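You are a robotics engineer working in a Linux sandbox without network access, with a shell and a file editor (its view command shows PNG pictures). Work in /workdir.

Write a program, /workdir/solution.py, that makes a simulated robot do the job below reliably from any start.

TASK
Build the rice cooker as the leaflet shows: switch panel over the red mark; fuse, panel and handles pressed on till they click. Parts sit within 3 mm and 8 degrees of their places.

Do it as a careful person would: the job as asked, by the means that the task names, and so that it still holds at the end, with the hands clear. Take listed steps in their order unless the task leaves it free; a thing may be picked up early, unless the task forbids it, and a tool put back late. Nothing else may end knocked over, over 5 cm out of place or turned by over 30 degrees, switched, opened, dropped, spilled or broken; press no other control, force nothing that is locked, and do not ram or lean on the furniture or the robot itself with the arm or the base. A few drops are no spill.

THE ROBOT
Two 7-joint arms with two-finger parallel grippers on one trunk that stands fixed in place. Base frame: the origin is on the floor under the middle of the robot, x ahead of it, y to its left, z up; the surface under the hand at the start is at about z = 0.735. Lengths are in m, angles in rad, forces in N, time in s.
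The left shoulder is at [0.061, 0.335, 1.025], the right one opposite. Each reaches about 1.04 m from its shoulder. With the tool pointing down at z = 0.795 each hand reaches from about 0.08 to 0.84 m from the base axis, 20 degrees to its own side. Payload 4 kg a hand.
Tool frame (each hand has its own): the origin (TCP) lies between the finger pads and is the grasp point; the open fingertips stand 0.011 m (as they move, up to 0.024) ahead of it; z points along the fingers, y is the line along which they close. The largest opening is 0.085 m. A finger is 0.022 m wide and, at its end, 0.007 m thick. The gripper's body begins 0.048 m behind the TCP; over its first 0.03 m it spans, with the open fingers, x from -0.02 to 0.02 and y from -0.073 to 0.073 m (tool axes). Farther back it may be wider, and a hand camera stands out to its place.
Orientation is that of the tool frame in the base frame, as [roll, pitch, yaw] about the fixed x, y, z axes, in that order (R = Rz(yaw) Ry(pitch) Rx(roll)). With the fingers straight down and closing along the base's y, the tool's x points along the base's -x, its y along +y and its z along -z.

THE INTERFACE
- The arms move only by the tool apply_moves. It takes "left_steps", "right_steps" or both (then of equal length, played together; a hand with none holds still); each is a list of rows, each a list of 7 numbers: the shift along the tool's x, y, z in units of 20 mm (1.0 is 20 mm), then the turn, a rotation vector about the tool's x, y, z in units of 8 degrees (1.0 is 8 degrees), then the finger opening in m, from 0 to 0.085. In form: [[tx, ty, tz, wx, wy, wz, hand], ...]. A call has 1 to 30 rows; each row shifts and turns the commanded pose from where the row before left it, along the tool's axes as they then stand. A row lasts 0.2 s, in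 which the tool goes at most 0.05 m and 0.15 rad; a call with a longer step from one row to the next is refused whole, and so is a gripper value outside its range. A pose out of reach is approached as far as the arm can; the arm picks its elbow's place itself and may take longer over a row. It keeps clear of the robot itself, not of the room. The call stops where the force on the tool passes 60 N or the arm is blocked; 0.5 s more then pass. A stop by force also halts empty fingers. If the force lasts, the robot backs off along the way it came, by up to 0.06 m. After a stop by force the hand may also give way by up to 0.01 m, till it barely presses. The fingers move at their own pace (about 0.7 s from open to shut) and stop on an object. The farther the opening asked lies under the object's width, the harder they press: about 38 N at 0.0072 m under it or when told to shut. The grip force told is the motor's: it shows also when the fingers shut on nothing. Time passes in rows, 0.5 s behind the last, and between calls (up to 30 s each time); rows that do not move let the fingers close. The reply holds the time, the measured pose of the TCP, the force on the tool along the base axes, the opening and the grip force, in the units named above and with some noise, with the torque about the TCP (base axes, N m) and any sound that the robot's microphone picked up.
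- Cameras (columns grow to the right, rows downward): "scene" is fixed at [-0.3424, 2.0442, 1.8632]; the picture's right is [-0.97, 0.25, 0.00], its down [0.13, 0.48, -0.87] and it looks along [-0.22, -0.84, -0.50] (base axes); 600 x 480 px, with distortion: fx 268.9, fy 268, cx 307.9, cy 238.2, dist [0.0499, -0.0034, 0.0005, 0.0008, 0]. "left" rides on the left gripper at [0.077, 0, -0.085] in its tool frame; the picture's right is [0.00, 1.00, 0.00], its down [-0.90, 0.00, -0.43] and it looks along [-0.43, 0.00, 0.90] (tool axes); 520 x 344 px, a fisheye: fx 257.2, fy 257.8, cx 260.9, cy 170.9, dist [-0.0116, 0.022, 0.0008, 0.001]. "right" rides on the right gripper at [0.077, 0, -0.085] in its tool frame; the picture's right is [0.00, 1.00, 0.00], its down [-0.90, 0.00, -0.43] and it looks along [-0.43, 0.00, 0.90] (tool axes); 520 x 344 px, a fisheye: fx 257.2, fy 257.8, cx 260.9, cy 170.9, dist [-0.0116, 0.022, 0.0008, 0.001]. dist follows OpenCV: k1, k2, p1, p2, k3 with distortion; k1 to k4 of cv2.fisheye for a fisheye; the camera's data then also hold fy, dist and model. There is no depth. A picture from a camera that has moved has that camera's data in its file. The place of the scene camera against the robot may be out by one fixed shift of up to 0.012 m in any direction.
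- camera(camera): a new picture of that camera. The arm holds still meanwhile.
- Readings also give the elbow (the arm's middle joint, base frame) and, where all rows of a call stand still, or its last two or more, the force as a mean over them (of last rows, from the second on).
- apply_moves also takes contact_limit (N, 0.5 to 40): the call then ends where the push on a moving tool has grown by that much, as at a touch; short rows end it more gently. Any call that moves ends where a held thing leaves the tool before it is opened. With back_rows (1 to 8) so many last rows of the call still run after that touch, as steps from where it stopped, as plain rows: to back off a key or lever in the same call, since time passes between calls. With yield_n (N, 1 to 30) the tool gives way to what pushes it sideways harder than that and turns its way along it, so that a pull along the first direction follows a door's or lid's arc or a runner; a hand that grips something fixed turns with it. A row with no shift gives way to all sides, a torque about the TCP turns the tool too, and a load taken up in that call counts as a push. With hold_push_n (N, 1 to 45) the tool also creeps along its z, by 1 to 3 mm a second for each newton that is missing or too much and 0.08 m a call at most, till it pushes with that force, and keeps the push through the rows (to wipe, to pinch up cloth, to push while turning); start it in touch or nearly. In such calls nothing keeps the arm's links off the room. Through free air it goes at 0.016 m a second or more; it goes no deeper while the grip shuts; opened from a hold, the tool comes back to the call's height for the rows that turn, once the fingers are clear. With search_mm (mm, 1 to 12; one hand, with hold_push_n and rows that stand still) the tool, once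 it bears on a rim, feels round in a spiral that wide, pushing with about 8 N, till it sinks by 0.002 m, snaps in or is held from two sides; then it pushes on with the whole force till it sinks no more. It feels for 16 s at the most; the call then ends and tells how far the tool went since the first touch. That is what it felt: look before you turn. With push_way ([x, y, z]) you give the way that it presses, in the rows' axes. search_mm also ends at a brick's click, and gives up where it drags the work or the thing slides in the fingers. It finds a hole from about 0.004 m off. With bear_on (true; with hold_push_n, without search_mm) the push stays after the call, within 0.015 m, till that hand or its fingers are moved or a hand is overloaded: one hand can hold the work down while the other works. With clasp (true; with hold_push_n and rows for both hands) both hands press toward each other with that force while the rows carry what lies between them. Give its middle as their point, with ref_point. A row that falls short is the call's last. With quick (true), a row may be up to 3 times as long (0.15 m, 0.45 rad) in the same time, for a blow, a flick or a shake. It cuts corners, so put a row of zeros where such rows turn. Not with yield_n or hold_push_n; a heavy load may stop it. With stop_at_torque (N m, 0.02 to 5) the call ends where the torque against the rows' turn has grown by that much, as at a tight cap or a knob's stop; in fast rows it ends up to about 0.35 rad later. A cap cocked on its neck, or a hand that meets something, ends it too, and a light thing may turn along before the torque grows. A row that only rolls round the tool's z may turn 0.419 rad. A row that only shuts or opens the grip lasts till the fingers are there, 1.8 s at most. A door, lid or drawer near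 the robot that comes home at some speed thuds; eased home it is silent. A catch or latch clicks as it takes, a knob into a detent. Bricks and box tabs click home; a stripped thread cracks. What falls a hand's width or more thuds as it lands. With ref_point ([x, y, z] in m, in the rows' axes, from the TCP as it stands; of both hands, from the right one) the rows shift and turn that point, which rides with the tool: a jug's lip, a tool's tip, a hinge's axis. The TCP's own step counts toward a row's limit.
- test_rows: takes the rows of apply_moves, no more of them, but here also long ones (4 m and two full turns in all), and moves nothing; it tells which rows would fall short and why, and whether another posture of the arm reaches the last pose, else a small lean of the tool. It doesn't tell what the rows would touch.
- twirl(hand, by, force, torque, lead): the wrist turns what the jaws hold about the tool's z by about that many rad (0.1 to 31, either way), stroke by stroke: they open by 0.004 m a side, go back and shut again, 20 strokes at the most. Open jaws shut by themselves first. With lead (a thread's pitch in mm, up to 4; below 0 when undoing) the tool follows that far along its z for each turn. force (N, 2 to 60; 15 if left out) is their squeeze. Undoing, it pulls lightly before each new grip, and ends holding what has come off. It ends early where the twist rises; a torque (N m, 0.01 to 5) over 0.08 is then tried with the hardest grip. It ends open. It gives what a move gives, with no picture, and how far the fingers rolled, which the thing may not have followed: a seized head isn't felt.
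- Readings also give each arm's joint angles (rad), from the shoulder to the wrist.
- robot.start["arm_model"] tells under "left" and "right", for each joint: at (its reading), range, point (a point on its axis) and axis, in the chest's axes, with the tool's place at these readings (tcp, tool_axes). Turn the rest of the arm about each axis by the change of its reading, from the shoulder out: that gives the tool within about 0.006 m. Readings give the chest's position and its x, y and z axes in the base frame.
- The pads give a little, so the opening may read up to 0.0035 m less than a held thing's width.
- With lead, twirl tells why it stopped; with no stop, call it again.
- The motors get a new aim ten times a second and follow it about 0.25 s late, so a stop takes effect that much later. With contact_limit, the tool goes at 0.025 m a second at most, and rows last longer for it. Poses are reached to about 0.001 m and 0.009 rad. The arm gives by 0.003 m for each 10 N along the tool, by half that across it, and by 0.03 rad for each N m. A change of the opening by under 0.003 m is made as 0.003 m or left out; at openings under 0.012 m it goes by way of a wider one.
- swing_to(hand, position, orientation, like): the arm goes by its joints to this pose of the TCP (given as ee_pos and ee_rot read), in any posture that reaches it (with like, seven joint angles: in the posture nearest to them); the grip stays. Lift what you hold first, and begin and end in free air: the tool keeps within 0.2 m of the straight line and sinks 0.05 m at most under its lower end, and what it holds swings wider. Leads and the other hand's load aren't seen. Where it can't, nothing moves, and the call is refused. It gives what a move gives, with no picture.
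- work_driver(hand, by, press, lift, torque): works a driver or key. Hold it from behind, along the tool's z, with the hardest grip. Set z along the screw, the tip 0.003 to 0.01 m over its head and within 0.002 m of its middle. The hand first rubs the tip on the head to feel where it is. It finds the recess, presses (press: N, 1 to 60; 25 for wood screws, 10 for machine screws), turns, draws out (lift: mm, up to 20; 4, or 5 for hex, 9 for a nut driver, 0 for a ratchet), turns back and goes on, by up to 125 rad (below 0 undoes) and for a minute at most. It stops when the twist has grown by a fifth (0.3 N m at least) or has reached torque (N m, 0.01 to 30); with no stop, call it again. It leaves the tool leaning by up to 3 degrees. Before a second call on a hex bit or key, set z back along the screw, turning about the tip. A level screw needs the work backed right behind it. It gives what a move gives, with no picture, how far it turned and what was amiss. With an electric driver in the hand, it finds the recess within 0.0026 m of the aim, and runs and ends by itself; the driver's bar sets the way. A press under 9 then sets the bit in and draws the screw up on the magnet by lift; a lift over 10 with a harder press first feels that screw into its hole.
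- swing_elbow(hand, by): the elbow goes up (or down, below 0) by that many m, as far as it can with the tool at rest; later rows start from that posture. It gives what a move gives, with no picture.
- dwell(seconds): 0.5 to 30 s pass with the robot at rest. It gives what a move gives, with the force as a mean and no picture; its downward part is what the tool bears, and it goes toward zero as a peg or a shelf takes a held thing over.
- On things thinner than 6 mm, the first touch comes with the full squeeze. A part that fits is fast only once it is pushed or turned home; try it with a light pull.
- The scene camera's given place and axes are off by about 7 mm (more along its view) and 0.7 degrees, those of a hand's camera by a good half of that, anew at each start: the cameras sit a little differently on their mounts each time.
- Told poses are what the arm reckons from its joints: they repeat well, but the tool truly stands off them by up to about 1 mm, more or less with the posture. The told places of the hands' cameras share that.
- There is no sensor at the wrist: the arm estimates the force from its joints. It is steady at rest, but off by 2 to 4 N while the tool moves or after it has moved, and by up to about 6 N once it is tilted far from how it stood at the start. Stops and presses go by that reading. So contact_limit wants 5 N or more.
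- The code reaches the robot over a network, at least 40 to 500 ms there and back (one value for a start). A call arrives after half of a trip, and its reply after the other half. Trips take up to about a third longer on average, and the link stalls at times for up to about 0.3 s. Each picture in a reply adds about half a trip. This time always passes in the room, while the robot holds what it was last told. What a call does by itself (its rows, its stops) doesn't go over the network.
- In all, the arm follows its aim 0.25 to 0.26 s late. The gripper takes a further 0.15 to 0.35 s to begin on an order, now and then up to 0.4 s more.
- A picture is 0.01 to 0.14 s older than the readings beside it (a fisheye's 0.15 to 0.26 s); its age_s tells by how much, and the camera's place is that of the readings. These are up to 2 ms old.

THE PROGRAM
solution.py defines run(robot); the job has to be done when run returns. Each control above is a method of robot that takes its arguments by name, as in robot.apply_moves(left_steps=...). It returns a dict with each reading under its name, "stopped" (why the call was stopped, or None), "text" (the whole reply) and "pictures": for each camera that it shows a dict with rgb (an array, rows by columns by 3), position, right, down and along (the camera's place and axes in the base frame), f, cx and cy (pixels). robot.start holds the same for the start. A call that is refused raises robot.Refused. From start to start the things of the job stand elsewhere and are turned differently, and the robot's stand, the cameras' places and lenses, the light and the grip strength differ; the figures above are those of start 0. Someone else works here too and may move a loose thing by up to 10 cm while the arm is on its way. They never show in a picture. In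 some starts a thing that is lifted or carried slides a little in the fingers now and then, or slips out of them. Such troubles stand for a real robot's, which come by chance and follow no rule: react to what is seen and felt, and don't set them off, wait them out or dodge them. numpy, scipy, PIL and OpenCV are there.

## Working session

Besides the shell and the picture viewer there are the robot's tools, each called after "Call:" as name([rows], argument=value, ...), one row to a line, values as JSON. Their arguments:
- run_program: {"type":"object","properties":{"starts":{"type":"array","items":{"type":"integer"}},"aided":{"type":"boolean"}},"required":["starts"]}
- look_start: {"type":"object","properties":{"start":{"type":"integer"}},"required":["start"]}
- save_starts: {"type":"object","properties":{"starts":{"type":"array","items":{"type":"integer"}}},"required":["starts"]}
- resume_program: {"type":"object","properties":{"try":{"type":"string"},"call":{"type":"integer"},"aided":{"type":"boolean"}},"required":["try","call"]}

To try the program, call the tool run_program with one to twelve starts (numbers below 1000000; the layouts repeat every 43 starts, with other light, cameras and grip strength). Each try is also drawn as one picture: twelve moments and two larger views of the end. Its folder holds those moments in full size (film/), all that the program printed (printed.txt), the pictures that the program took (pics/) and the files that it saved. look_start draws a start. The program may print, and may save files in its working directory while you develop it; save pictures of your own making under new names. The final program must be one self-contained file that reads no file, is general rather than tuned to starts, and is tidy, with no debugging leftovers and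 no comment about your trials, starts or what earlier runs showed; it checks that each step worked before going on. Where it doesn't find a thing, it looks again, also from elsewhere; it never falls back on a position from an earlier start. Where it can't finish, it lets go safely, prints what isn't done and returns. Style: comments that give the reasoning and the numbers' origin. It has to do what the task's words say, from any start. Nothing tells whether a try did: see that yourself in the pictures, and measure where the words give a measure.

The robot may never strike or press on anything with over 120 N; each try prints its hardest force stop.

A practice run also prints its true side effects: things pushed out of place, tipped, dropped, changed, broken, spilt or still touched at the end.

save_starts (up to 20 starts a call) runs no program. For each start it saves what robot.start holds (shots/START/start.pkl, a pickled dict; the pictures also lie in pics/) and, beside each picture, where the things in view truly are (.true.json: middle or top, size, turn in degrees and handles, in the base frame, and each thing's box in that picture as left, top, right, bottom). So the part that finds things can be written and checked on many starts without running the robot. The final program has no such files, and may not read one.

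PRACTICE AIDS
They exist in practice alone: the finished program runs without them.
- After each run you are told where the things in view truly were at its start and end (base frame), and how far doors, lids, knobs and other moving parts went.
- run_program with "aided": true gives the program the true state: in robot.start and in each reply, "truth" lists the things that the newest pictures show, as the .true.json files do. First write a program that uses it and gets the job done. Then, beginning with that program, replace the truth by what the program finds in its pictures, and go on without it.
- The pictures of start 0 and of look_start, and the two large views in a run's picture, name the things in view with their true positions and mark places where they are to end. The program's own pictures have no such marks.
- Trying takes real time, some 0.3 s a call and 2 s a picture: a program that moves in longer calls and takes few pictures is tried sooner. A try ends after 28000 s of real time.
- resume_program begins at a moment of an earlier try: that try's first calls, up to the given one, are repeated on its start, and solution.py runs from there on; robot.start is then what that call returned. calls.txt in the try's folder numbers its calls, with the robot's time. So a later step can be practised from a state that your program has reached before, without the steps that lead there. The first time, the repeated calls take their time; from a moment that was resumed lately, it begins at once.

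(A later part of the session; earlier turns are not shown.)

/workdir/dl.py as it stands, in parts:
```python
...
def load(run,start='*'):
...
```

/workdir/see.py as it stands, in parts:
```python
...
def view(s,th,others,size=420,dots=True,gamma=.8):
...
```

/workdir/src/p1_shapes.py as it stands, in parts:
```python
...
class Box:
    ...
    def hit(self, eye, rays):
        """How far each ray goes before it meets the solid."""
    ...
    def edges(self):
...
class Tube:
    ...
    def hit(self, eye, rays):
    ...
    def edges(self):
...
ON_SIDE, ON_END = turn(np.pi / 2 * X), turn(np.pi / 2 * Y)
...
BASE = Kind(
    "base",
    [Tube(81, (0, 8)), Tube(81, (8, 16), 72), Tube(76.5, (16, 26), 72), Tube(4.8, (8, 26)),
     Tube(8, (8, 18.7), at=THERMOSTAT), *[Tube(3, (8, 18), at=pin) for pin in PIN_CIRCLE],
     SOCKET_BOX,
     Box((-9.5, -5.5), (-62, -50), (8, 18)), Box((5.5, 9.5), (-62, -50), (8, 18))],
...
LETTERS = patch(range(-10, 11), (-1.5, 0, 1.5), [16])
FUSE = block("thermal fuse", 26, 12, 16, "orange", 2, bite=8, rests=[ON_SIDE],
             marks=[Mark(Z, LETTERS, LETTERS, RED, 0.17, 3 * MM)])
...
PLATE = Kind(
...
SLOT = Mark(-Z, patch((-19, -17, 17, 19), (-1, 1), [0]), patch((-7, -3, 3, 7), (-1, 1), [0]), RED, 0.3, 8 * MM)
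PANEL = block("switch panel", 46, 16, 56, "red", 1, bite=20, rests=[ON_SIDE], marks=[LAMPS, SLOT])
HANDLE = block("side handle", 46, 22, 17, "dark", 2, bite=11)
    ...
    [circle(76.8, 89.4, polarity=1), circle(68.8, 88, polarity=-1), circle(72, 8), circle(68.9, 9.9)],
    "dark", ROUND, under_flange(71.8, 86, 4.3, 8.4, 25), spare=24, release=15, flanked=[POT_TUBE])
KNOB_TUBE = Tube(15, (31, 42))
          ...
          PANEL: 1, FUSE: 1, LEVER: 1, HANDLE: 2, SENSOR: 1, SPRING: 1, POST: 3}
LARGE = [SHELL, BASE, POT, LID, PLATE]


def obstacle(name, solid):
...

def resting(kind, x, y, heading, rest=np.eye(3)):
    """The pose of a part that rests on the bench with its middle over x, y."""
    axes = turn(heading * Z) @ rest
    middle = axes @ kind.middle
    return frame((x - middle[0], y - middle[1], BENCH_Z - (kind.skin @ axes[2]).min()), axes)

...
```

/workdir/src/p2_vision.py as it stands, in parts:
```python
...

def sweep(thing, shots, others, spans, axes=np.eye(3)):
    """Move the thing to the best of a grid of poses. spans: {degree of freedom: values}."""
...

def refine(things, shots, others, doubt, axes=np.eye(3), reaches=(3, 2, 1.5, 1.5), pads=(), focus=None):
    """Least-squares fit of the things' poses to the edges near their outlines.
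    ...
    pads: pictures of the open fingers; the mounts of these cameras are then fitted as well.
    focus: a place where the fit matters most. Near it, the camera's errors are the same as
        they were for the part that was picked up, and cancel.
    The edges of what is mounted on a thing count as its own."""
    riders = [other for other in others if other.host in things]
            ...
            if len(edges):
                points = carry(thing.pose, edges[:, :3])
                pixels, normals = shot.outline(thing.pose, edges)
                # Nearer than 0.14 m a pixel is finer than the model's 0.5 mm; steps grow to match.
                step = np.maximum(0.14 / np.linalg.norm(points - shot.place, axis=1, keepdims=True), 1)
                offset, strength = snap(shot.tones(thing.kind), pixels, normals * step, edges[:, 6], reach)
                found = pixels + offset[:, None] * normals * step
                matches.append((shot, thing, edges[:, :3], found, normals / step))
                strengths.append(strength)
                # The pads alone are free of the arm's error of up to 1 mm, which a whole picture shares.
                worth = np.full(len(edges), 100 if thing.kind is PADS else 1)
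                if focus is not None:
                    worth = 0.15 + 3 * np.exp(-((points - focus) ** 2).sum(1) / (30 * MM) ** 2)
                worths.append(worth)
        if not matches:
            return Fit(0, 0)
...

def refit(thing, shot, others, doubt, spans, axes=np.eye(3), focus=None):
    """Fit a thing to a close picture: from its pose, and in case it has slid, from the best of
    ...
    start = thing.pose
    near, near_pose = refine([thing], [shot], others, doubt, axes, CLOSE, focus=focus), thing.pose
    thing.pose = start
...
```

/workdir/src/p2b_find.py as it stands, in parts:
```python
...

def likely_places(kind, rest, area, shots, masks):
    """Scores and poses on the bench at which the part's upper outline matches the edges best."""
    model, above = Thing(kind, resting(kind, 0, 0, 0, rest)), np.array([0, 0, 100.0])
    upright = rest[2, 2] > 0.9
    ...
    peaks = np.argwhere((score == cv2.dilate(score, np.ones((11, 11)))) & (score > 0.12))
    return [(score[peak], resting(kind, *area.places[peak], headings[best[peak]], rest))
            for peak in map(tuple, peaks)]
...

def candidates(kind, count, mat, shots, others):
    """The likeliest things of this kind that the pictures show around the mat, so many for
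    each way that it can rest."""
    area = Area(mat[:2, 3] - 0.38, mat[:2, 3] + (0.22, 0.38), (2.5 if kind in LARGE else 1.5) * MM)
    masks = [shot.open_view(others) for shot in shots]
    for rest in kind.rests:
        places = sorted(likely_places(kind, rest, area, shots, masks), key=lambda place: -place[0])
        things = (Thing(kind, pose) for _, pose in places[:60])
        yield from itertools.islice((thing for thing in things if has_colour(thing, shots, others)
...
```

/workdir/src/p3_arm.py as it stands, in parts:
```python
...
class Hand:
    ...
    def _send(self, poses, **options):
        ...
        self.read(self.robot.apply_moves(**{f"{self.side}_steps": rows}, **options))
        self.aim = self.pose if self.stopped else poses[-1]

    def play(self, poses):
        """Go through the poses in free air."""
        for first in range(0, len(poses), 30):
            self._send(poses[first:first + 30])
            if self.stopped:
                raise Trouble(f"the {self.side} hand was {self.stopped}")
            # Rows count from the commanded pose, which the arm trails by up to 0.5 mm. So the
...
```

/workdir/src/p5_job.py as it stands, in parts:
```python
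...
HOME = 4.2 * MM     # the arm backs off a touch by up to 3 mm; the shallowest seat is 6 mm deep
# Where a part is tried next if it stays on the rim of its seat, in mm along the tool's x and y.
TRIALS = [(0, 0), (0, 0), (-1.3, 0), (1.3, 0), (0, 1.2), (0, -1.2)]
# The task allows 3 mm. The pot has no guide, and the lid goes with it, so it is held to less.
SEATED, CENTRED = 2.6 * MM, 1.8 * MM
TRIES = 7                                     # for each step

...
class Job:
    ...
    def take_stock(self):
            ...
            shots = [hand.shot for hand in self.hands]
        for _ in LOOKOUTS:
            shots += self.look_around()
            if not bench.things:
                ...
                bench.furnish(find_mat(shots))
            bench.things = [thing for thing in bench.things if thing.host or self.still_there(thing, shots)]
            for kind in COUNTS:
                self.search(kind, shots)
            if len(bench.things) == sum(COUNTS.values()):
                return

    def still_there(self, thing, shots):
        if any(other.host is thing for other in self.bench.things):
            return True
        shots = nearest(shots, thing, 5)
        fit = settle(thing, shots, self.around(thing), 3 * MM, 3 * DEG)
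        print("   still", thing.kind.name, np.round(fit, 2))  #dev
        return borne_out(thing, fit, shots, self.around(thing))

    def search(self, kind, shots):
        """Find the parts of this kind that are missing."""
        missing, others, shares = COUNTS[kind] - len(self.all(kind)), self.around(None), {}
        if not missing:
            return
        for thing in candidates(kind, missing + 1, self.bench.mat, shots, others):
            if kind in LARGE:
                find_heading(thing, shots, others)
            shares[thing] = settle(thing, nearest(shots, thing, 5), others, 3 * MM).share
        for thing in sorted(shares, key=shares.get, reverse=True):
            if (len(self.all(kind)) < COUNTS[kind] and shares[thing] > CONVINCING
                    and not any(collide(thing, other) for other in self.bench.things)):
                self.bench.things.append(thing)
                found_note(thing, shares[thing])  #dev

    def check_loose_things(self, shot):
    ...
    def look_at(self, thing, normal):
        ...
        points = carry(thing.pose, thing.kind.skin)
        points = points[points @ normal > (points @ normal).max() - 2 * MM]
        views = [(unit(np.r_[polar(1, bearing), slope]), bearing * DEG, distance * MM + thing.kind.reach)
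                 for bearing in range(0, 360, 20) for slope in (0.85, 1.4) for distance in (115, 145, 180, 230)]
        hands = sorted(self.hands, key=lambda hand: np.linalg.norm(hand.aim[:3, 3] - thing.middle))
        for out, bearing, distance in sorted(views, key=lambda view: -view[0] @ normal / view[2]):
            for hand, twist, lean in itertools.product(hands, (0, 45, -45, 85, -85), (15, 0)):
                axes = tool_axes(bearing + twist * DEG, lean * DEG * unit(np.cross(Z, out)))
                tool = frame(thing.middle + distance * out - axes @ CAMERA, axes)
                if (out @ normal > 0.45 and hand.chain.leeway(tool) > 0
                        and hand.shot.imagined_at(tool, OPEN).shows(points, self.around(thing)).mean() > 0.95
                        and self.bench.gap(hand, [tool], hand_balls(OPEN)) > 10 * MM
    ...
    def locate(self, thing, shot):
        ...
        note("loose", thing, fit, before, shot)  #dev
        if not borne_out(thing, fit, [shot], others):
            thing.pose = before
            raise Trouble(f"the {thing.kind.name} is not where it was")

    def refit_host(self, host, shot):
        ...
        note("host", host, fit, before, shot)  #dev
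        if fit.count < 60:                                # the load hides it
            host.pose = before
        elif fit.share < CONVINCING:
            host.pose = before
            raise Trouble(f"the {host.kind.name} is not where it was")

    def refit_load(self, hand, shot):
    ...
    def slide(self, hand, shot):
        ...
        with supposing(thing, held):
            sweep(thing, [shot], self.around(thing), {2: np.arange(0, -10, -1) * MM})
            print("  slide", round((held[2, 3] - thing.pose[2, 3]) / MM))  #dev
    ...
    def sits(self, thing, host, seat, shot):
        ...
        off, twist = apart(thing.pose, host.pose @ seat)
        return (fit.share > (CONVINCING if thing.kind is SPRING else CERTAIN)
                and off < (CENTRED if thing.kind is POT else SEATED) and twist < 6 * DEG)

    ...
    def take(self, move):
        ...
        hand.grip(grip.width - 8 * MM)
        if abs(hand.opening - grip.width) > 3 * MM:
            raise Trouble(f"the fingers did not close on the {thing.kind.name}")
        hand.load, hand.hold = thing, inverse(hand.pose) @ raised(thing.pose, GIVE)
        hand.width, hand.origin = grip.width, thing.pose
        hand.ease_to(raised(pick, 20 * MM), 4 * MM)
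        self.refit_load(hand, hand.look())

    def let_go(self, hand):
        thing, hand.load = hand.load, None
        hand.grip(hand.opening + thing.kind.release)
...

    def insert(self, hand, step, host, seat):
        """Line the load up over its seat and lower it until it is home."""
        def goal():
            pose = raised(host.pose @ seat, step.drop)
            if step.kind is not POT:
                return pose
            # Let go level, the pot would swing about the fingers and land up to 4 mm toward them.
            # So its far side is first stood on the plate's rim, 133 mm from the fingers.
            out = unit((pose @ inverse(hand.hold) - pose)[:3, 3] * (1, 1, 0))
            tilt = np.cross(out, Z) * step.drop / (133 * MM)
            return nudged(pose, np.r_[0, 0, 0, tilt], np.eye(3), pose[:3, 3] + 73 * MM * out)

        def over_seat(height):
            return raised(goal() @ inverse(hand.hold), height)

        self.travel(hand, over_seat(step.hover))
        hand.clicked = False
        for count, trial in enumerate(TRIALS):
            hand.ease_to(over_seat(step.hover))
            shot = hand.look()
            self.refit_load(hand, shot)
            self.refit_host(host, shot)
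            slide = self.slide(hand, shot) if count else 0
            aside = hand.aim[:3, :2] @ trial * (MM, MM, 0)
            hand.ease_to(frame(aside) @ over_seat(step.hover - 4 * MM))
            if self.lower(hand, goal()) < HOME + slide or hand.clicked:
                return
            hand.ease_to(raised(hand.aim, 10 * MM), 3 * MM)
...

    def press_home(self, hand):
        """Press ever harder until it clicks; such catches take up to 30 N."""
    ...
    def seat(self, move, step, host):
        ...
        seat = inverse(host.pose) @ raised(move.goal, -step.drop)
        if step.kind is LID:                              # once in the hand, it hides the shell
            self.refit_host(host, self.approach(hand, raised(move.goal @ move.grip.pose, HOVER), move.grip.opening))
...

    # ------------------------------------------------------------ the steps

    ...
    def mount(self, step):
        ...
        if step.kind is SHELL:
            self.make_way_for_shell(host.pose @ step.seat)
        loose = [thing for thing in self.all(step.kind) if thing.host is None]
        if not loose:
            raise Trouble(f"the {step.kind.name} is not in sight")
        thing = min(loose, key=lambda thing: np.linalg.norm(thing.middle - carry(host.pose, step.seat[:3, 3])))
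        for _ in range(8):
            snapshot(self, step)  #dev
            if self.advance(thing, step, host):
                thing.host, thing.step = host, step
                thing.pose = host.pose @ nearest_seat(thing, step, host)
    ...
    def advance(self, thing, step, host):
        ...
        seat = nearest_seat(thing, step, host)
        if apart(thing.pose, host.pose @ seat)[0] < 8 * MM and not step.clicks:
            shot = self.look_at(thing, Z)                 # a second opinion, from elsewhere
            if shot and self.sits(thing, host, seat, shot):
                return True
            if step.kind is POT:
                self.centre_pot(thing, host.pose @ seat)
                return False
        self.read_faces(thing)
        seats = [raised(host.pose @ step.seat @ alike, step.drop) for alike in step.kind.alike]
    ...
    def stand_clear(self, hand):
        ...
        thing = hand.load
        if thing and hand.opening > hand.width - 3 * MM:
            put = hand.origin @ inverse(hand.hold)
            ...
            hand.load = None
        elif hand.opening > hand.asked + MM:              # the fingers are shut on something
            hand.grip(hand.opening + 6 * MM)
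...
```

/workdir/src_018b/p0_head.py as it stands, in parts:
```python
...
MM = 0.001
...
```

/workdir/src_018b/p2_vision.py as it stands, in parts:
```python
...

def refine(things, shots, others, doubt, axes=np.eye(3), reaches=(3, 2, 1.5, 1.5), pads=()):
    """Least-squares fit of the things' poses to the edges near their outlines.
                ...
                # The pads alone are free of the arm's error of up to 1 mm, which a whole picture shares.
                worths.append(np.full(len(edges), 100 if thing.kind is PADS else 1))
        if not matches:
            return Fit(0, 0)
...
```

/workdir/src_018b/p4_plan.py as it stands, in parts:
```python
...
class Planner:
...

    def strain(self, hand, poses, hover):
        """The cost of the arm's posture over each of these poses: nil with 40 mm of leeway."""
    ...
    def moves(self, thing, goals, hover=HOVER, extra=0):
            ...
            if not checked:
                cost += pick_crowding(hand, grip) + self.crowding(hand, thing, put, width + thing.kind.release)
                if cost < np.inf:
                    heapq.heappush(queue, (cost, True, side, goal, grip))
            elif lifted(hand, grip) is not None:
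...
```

```bash
cd /workdir && cp -r src src_019b && python - <<'EOF'
import re
def sub(path, old, new, count=1):
    s=open(path).read()
    assert s.count(old)>=1, (path, old[:60])
    assert count!=1 or s.count(old)==1, (path, old[:60], s.count(old))
    open(path,'w').write(s.replace(old,new))
p='src/p2_vision.py'
sub(p,''', pads=(), focus=None):''',''', pads=()):''')
sub(p,'''    focus: a place where the fit matters most. Near it, the camera's errors are the same as
        they were for the part that was picked up, and cancel.
''','')
sub(p,'''                points = carry(thing.pose, edges[:, :3])
                pixels, normals = shot.outline(thing.pose, edges)
                # Nearer than 0.14 m a pixel is finer than the model's 0.5 mm; steps grow to match.
                step = np.maximum(0.14 / np.linalg.norm(points - shot.place, axis=1, keepdims=True), 1)
                offset, strength = snap(shot.tones(thing.kind), pixels, normals * step, edges[:, 6], reach)
                found = pixels + offset[:, None] * normals * step
                matches.append((shot, thing, edges[:, :3], found, normals / step))
''','''                pixels, normals = shot.outline(thing.pose, edges)
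                offset, strength = snap(shot.tones(thing.kind), pixels, normals, edges[:, 6], reach)
                matches.append((shot, thing, edges[:, :3], pixels + offset[:, None] * normals, normals))
''')
sub(p,'''                worth = np.full(len(edges), 100 if thing.kind is PADS else 1)
                if focus is not None:
                    worth = 0.15 + 3 * np.exp(-((points - focus) ** 2).sum(1) / (30 * MM) ** 2)
                worths.append(worth)
''','''                worths.append(np.full(len(edges), 100 if thing.kind is PADS else 1))
''')
sub(p,'axes=np.eye(3), focus=None):','axes=np.eye(3)):')
sub(p,', focus=focus)',')',2)

p='src/p1_shapes.py'
sub(p,'''bite=8, rests=[ON_SIDE],''','''bite=8, rests=[ON_SIDE, ON_END],''')
sub(p,'''bite=20, rests=[ON_SIDE], marks''','''bite=20, rests=[ON_SIDE, ON_END], marks''')
sub(p,'spare=24, release=15,','spare=24, release=11,')
sub(p,'''LARGE = [SHELL, BASE, POT, LID, PLATE]
''','''LARGE = [SHELL, BASE, POT, LID, PLATE]
FLOORS = {BASE: 8 * MM, PLATE: 19 * MM}       # level faces on which a dropped part may come to lie
''')
sub(p,'''def resting(kind, x, y, heading, rest=np.eye(3)):
    """The pose of a part that rests on the bench with its middle over x, y."""''','''def resting(kind, x, y, heading, rest=np.eye(3), floor=BENCH_Z):
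    """The pose of a part that rests at the height of the floor, with its middle over x, y."""''')
sub(p,'BENCH_Z - (kind.skin @ axes[2]).min()','floor - (kind.skin @ axes[2]).min()')

p='src/p2b_find.py'
sub(p,'''def likely_places(kind, rest, area, shots, masks):
    """Scores and poses on the bench at which the part's upper outline matches the edges best."""
    model, above = Thing(kind, resting(kind, 0, 0, 0, rest)), np.array([0, 0, 100.0])''','''def likely_places(kind, rest, area, floor, shots, masks):
    """Scores and poses in the area at which the part's upper outline matches the edges best."""
    model, above = Thing(kind, resting(kind, 0, 0, 0, rest, floor)), np.array([0, 0, 100.0])''')
sub(p,'headings[best[peak]], rest))','headings[best[peak]], rest, floor))')
sub(p,'''def candidates(kind, count, mat, shots, others):
    """The likeliest things of this kind that the pictures show around the mat, so many for
    each way that it can rest."""
    area = Area(mat[:2, 3] - 0.38, mat[:2, 3] + (0.22, 0.38), (2.5 if kind in LARGE else 1.5) * MM)
    masks = [shot.open_view(others) for shot in shots]
    for rest in kind.rests:
        places = sorted(likely_places(kind, rest, area, shots, masks), key=lambda place: -place[0])
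        things = (Thing(kind, pose) for _, pose in places[:60])''','''def candidates(kind, count, mat, shots, others, carrier=None):
    """The likeliest things of this kind that the pictures show around the mat, or else on the
    carrier's floor: so many for each way that it can rest."""
    low, high, floor = mat[:2, 3] - 0.38, mat[:2, 3] + (0.22, 0.38), BENCH_Z
    if carrier:
        low, high = (carrier.middle[:2] + side * carrier.kind.high[0] for side in (-1, 1))
        floor = carrier.pose[2, 3] + FLOORS[carrier.kind]
    area = Area(low, high, (2.5 if kind in LARGE else 1.5) * MM)
    masks = [shot.open_view([] if carrier else others) for shot in shots]
    for rest in kind.rests:
        places = likely_places(kind, rest, area, floor, shots, masks)
        things = (Thing(kind, pose) for _, pose in sorted(places, key=lambda place: -place[0])[:60])''')

p='src/p3_arm.py'
sub(p,'''        self.aim = self.pose if self.stopped else poses[-1]
''','''        self.aim = self.pose if self.stopped else poses[-1]
        if self.load and not self.holds():
            raise Trouble(f"the {self.load.kind.name} has slipped out of the fingers")

    def holds(self):
        """Whether the fingers stand as far apart as their load is wide."""
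        return abs(self.opening - self.width) < 3 * MM
''')

p='src/p4_plan.py'
sub(p,'''    def strain(self, hand, poses, hover):''','''    def blindness(self, thing, pose, grip):
        """The cost of a grip over which the camera cannot see a small part at this pose."""
        camera = carry(raised(pose @ grip.pose, HOVER), CAMERA)
        line = carry(pose, thing.kind.middle) - camera
        run = min(other.hit(camera, unit(line)[None])[0] for other in self.bench.besides(thing))
        # The last 12 mm may pass through the pin or the blade that takes the part.
        return 3 * (thing.kind not in LARGE and run < np.linalg.norm(line) - 12 * MM)

    def strain(self, hand, poses, hover):''')
sub(p,'''                cost += pick_crowding(hand, grip) + self.crowding(hand, thing, put, width + thing.kind.release)
''','''                cost += pick_crowding(hand, grip) + self.crowding(hand, thing, put, width + thing.kind.release)
                cost += sum(self.blindness(thing, pose, options[grip]) for pose in (thing.pose, goals[goal]))
''')

p='src/p5_job.py'
sub(p,'''# Where a part is tried next if it stays on the rim of its seat, in mm along the tool's x and y.
TRIALS = [(0, 0), (0, 0), (-1.3, 0), (1.3, 0), (0, 1.2), (0, -1.2)]
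# The task allows 3 mm. The pot has no guide, and the lid goes with it, so it is held to less.
SEATED, CENTRED = 2.6 * MM, 1.8 * MM
''','''# Where a part is tried if it stays on the rim of its seat: along the tool's x and y, nearest
# first, in three rounds. The seats have 0.5 mm of play or more, so a grid of 0.9 mm finds them.
GRID = sorted((0.9 * MM * np.array([x, y]) for x in range(-3, 4) for y in range(-2, 3) if x * x + 2 * y * y < 10),
              key=np.linalg.norm)
TRIALS = [GRID[:1], GRID[:9], GRID[9:]]
# The task allows 3 mm. The errors of shell, pot and lid add up, so each gets a third of that.
SEATED, CENTRED = 2.6 * MM, 1 * MM
''')
sub(p,'''        for _ in LOOKOUTS:
            shots += self.look_around()''','''        for enough in (CERTAIN, CONVINCING):
            shots += self.look_around()''')
sub(p,'''            bench.things = [thing for thing in bench.things if thing.host or self.still_there(thing, shots)]
            for kind in COUNTS:
                self.search(kind, shots)
            if len(bench.things) == sum(COUNTS.values()):
                return

    def still_there(self, thing, shots):
        if any(other.host is thing for other in self.bench.things):
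            return True
        shots = nearest(shots, thing, 5)
        fit = settle(thing, shots, self.around(thing), 3 * MM, 3 * DEG)
        print("   still", thing.kind.name, np.round(fit, 2))  #dev
        return borne_out(thing, fit, shots, self.around(thing))

    def search(self, kind, shots):
        """Find the parts of this kind that are missing."""
        missing, others, shares = COUNTS[kind] - len(self.all(kind)), self.around(None), {}
        if not missing:
            return
        for thing in candidates(kind, missing + 1, self.bench.mat, shots, others):
            if kind in LARGE:
                find_heading(thing, shots, others)
            shares[thing] = settle(thing, nearest(shots, thing, 5), others, 3 * MM).share
        for thing in sorted(shares, key=shares.get, reverse=True):
            if (len(self.all(kind)) < COUNTS[kind] and shares[thing] > CONVINCING
                    and not any(collide(thing, other) for other in self.bench.things)):
                self.bench.things.append(thing)
                found_note(thing, shares[thing])  #dev
''','''            bench.things = [thing for thing in bench.things if self.still_there(thing, shots)]
            for kind in COUNTS:
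                if len(self.all(kind)) < COUNTS[kind]:
                    self.search(kind, shots, enough)
            if len(bench.things) == sum(COUNTS.values()):
                return

    def still_there(self, thing, shots):
        """What is built so far stays in the model. Its outermost part tells where it stands."""
        built = thing.host or any(other.host is thing for other in self.bench.things)
        outermost = thing.kind is (SHELL if any(shell.host for shell in self.all(SHELL)) else BASE)
        if built and not outermost:
            return True
        slack = 10 if built else 3
        fit = settle(thing, nearest(shots, thing, 5), self.around(thing), slack * MM, slack * DEG)
        print("   still", thing.kind.name, np.round(fit, 2))  #dev
        return built or fit.share > CERTAIN

    def search(self, kind, shots, enough):
        """Find the missing parts of this kind: those that fit best, if they fit well enough."""
        others, mat, step = self.around(None), self.bench.mat, self.steps_left()[0]
        found = list(candidates(kind, COUNTS[kind] - len(self.all(kind)) + 1, mat, shots, others))
        for thing in found if kind in LARGE else []:
            find_heading(thing, shots, others)
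        seated = []
        if self.rounds > 1:                               # it may have been dropped over the work
            for carrier in others:
                if carrier.kind in FLOORS and kind not in LARGE:
                    found += candidates(kind, 2, mat, shots, others, carrier)
            seated = [Thing(kind, host.pose @ step.seat) for host in self.all(step.host) if kind is step.kind]
        shares = {thing: settle(thing, nearest(shots, thing, 5), others, 3 * MM).share for thing in found + seated}
        print("  search", kind.name, [(round(shares[t], 2), *np.round(t.middle / MM).astype(int).tolist()) for t in sorted(shares, key=shares.get)[:-5:-1]]) if self.rounds > 1 else 0  #dev
        for thing in sorted(shares, key=shares.get, reverse=True):
            if (len(self.all(kind)) < COUNTS[kind] and shares[thing] > (CERTAIN if thing in seated else enough)
                    and (thing in seated or not any(collide(thing, other) for other in self.bench.things))):
                self.bench.things.append(thing)
                found_note(thing, shares[thing])  #dev
''')
sub(p,'''        points = points[points @ normal > (points @ normal).max() - 2 * MM]
        views = [(unit(np.r_[polar(1, bearing), slope]), bearing * DEG, distance * MM + thing.kind.reach)
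                 for bearing in range(0, 360, 20) for slope in (0.85, 1.4) for distance in (115, 145, 180, 230)]
''','''        points = points[points @ normal > (points @ normal).max() - 2 * MM]
        # A large part is seen from above, past the fingers; a small one at a slant, beside them.
        slopes, twists, share = (([4], [180], 0.7) if thing.kind in LARGE
                                 else ([0.85, 1.4], [45, -45, 85, -85], 0.95))
        views = [(unit(np.r_[polar(1, bearing), slope]), bearing * DEG, distance * MM + thing.kind.reach)
                 for bearing in range(-180, 180, 20) for slope in slopes for distance in (115, 145, 180, 230)]
''')
sub(p,'''key=lambda view: -view[0] @ normal / view[2]):
            for hand, twist, lean in itertools.product(hands, (0, 45, -45, 85, -85), (15, 0)):''','''key=lambda view: -round(view[0] @ normal / view[2], 2)):
            for hand, twist, lean in itertools.product(hands, twists, (0, 15)):''')
sub(p,'self.around(thing)).mean() > 0.95','self.around(thing)).mean() > share')
sub(p,'''        if not borne_out(thing, fit, [shot], others):
            thing.pose = before
''','''        if fit.count < PLENTY / 2:                        # a neighbour hides it
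            thing.pose = before
        elif not borne_out(thing, fit, [shot], others):
            thing.pose = before
''')
sub(p,'''        if fit.count < 60:                                # the load hides it
            host.pose = before
        elif fit.share < CONVINCING:
            host.pose = before
            raise Trouble(f"the {host.kind.name} is not where it was")
''','''        if fit.share < CONVINCING or fit.count < PLENTY / 2:
            host.pose = before
            if fit.count > PLENTY:                        # else the load hides it
                raise Trouble(f"the {host.kind.name} is not where it was")
''')
sub(p,'{2: np.arange(0, -10, -1) * MM}','{2: np.arange(0, -thing.kind.bite - MM / 2, -MM)}')
sub(p,'''        return (fit.share > (CONVINCING if thing.kind is SPRING else CERTAIN)
                and off < (CENTRED if thing.kind is POT else SEATED) and twist < 6 * DEG)''','''        return fit.share > (CONVINCING if thing.kind is SPRING else CERTAIN) and off < SEATED and twist < 6 * DEG''')
sub(p,'''        if abs(hand.opening - grip.width) > 3 * MM:
            raise Trouble(f"the fingers did not close on the {thing.kind.name}")
        hand.load, hand.hold = thing, inverse(hand.pose) @ raised(thing.pose, GIVE)
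        hand.width, hand.origin = grip.width, thing.pose
''','''        hand.width, hand.origin = grip.width, thing.pose
        if not hand.holds():
            raise Trouble(f"the fingers did not close on the {thing.kind.name}")
        hand.load, hand.hold = thing, inverse(hand.pose) @ raised(thing.pose, GIVE)
        hand.hold[1, 3] -= (hand.hold @ grip.pose)[1, 3]  # the fingers have centred it
''')
s=open(p).read()
a=s.index('    def insert(self'); b=s.index('    def press_home')
s=s[:a]+'''    def insert(self, hand, step, host, seat):
        """Line the load up over its seat and lower it until it is home. The chamfers are too
        blunt to guide a gripped part, so where it stays on the rim it is lifted and tried aside."""
        def over_seat(height):
            return raised(host.pose @ seat @ inverse(hand.hold), step.drop + height)

        self.travel(hand, over_seat(step.hover))
        hand.clicked = False
        for trials in TRIALS:
            hand.ease_to(over_seat(step.hover))
            shot = hand.look()
            self.refit_load(hand, shot)
            self.refit_host(host, shot)
            slide = 0 if trials is TRIALS[0] else self.slide(hand, shot)
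            height = step.hover - 4 * MM
            for trial in trials:
                hand.ease_to(frame(hand.aim[:3, :2] @ trial * (1, 1, 0)) @ over_seat(height))
                left = self.lower(hand, raised(host.pose @ seat, step.drop))
                if left < HOME + slide or hand.clicked:
                    print("  trial", np.round(trial / MM, 1)) if trials is not TRIALS[0] else 0  #dev
                    return
                height = left + 3 * MM
                hand.ease_to(raised(hand.aim, 3 * MM), 3 * MM)
            hand.ease_to(raised(hand.aim, 7 * MM), 3 * MM)
        raise Trouble(f"the {step.kind.name} does not go into its seat")

'''+s[b:]
a=s.index('        if step.kind is LID:   '); b=s.index('    # ------------------------------------------------------------ the steps')
s=s[:a]+'''        if host.kind is SHELL:                            # once in the hand, the part hides its seat
            above = raised(move.goal @ move.grip.pose, HOVER)
            self.refit_host(host, self.approach(hand, above, move.grip.opening))
        self.take(move)
        self.insert(hand, step, host, seat)
        if step.clicks:
            self.press_home(hand)
        self.let_go(hand)
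        thing.pose = host.pose @ seat
        return step.clicks or self.sits(thing, host, seat, hand.look()) and thing.kind is not POT

    def shove(self, thing, way, length):
        """Push the shell or the pot by its inner wall with the shut fingers, 32 mm under the rim,
        so that it slides and does not tip."""
        def start():
            # The wall is round, so the fingers' corners touch it 0.9 mm before their middle would.
            reach = thing.kind.solids[0].bore - PAD - 0.9 * MM - run_up
            height = thing.kind.high[2] - 32 * MM + tip_ahead(0)
            return frame(thing.pose[:3, 3] + reach * way + height * Z, tool_axes(heading))

        run_up, along = 6 * MM, np.arctan2(way[1], way[0])
        for heading, hand in itertools.product((along, along + np.pi), (self.right, self.left)):
            if self.planner.visit(hand, hand.aim, hand.angles, start(), HOVER, 0) is not None:
                self.refit_host(thing, self.approach(hand, raised(start(), HOVER), 0))
                hand.ease_to(raised(start(), HOVER))
                hand.sink_to(start()[2, 3], 3 * MM)
                if not hand.stopped:
                    hand.ease_to(frame((run_up + length) * way) @ start(), 1.5 * MM)
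                    hand.ease_to(start())
                hand.ease_to(raised(start(), HOVER))
                return

    def centre(self, thing, guide):
        """Shell and pot have play in their seats, and neither can be gripped there: push the
        thing until its axis is that of the guide. Returns how far it stays off."""
        way, short = np.zeros(3), 0
        for pushes_left in range(4, -1, -1):
            shot = self.look_at(thing, Z)
            if shot is None:
                raise Trouble(f"the {thing.kind.name} cannot be seen from above")
            for part in (guide, thing):
                self.refit_host(part, shot)
            off = (guide.pose - thing.pose)[:3, 3] * (1, 1, 0)
            print("  centre", thing.kind.name, np.round(off[:2] / MM, 1), round(short / MM, 1))  #dev
            if np.linalg.norm(off) < CENTRED or not pushes_left:
                return np.linalg.norm(off)
            # What the last push fell short by is added to the next one.
            short, way = np.clip(short + 0.7 * off @ way, -MM, 2 * MM), unit(off)
            self.shove(thing, way, np.linalg.norm(off) + short)

'''+s[b:]
open(p,'w').write(s)
sub(p,'''            self.make_way_for_shell(host.pose @ step.seat)
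        loose = [thing for thing in self.all(step.kind) if thing.host is None]
        if not loose:
            raise Trouble(f"the {step.kind.name} is not in sight")
        thing = min(loose, key=lambda thing: np.linalg.norm(thing.middle - carry(host.pose, step.seat[:3, 3])))
''','''            self.make_way_for_shell(host.pose @ step.seat)
        loose = [thing for thing in self.all(step.kind) if thing.host is None]
        if not loose:
            raise Trouble(f"the {step.kind.name} is not in sight")
        thing = min(loose, key=lambda thing: np.linalg.norm(thing.middle - carry(host.pose, step.seat[:3, 3])))
        if step.kind is POT and apart(thing.pose, host.pose @ step.seat)[0] > NEAR:
            snapshot(self, step)  #dev
            self.centre(host, self.the(PLATE))            # the pot will hide the plate
''')
sub(p,'''        if apart(thing.pose, host.pose @ seat)[0] < 8 * MM and not step.clicks:
            shot = self.look_at(thing, Z)                 # a second opinion, from elsewhere
            if shot and self.sits(thing, host, seat, shot):
                return True
            if step.kind is POT:
                self.centre_pot(thing, host.pose @ seat)
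                return False
''','''        if apart(thing.pose, host.pose @ seat)[0] < NEAR and not step.clicks:
            if step.kind is POT:
                return self.centre(thing, host) < 2 * CENTRED
            shot = self.look_at(thing, Z)                 # a second opinion, from elsewhere
            if shot and self.sits(thing, host, seat, shot):
                return True
''')
sub(p,'''SEATED, CENTRED = 2.6 * MM, 1 * MM
''','''SEATED, CENTRED = 2.6 * MM, 1 * MM
NEAR = 9 * MM                                 # a part that is nearer to its seat may be in it
''')
sub(p,'if thing and hand.opening > hand.width - 3 * MM:','if thing and hand.holds():')
sub(p,'elif hand.opening > hand.asked + MM: ','elif hand.opening > hand.asked + MM: ')
EOF
sh b.sh && cat src/x.py | head -80; python - <<'EOF'
exec(open('/workdir/lib.py').read())
print(len(GRID),[tuple(np.round(g/MM,1)) for g in GRID][:12])
EOF
```

```text
RESUME = ("011_start0", 302)


def truth_of(name):
    return [(t["centre"], t["tilt"], t["foot_top_z"]) for t in SPY.truth if name in t["name"]]


def rim_grip(pot, angle, lean, flip):
    """Tool pose in the world: outer fingertip on the wall, outer pad on the flange's lower edge."""
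    out = np.array([*polar(1, angle), 0])
    a = lean * DEG
    z = -np.sin(a) * out - np.cos(a) * Z
    y = np.cos(a) * out - np.sin(a) * Z
    depth = 5.2 * MM / np.tan(a)
    A, C = 68.0 * MM * out + 89.4 * MM * Z, 71.8 * MM * out + (86 * MM - depth) * Z
    width = (C - A) @ y
    tip = C - y * width / 2
    y = y * flip
    return frame(pot.pose[:3, 3] + tip - tip_ahead(width) * z, np.array([np.cross(y, z), y, z]).T), width


def experiment(job):
    pot, shell, hand = job.the(POT), job.the(SHELL), job.right
    job.use(hand)
    for lean in (27, 20):
        pick, width = rim_grip(pot, 180, lean, 1)
        if np.cos(heading_and_lean(pick)[0] - 90 * DEG) < 0:
            pick, width = rim_grip(pot, 180, lean, -1)
        hand.asked = 30 * MM
        back = pick @ frame(-45 * MM * Z)
        job.travel(hand, back)
        shot, before = hand.look(), pot.pose
        note("pick", pot, settle(pot, [shot], job.around(pot)), before, shot)
        shift = pot.pose[:3, 3] - before[:3, 3]
        pick = frame(shift) @ pick
        hand.ease_to(pick @ frame(-30 * MM * Z))
        hand.play(glide(hand.aim, pick, pace=5 * MM) + [pick], contact_limit=TOUCH)
        hand.grip(0)
        hand.look()
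        print("width", width, hand.opening, hand.force, truth_of("inner pot"))
        hand.load, hand.hold = pot, inverse(hand.pose) @ pot.pose
        hand.ease_to(raised(pick, 40 * MM))
        hand.look()
        print("lifted", hand.opening, hand.force, SPY.last.get("right_torque"), truth_of("inner pot"))
        job.robot.dwell(seconds=8)
        hand.look()
        print("later", truth_of("inner pot"))
        if lean == 20:
            break
        job.lower(hand, before)
        hand.load = None
        hand.grip(30 * MM)
        hand.ease_to(hand.aim @ frame(-45 * MM * Z))
        pot.pose = before
    job.refit_load(hand, hand.look())
    if truth_of("inner pot")[0][1] > 6:
        return
    goal = frame(shell.pose[:3, 3] + 22 * MM * Z, pot.pose[:3, :3])
    job.travel(hand, raised(goal @ inverse(hand.hold), 95 * MM))
    hand.play([hand.aim] * 2)
    shot = hand.look()
    job.refit_load(hand, shot)
    job.refit_host(shell, shot)
    goal = frame(shell.pose[:3, 3] + 22 * MM * Z, goal[:3, :3])
    hand.ease_to(raised(goal @ inverse(hand.hold), 87 * MM))
    job.lower(hand, goal)
    hand.look()
    print("down", truth_of("inner pot"), truth_of("shell"))
    hand.load = None
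    hand.grip(hand.opening + 10 * MM)
    hand.look()
    print("open", truth_of("inner pot"), truth_of("shell"))
    hand.ease_to(hand.aim @ frame(-45 * MM * Z))
    hand.look()
    print("off", truth_of("inner pot"), truth_of("shell"), truth_of("base"), truth_of("sensor"))
23 [(np.float64(0.0), np.float64(0.0)), (np.float64(-0.9), np.float64(0.0)), (np.float64(0.0), np.float64(-0.9)), (np.float64(0.0), np.float64(0.9)), (np.float64(0.9), np.float64(0.0)), (np.float64(-0.9), np.float64(-0.9)), (np.float64(-0.9), np.float64(0.9)), (np.float64(0.9), np.float64(-0.9)), (np.float64(0.9), np.float64(0.9)), (np.float64(-1.8), np.float64(0.0)), (np.float64(0.0), np.float64(-1.8)), (np.float64(0.0), np.float64(1.8))]
```

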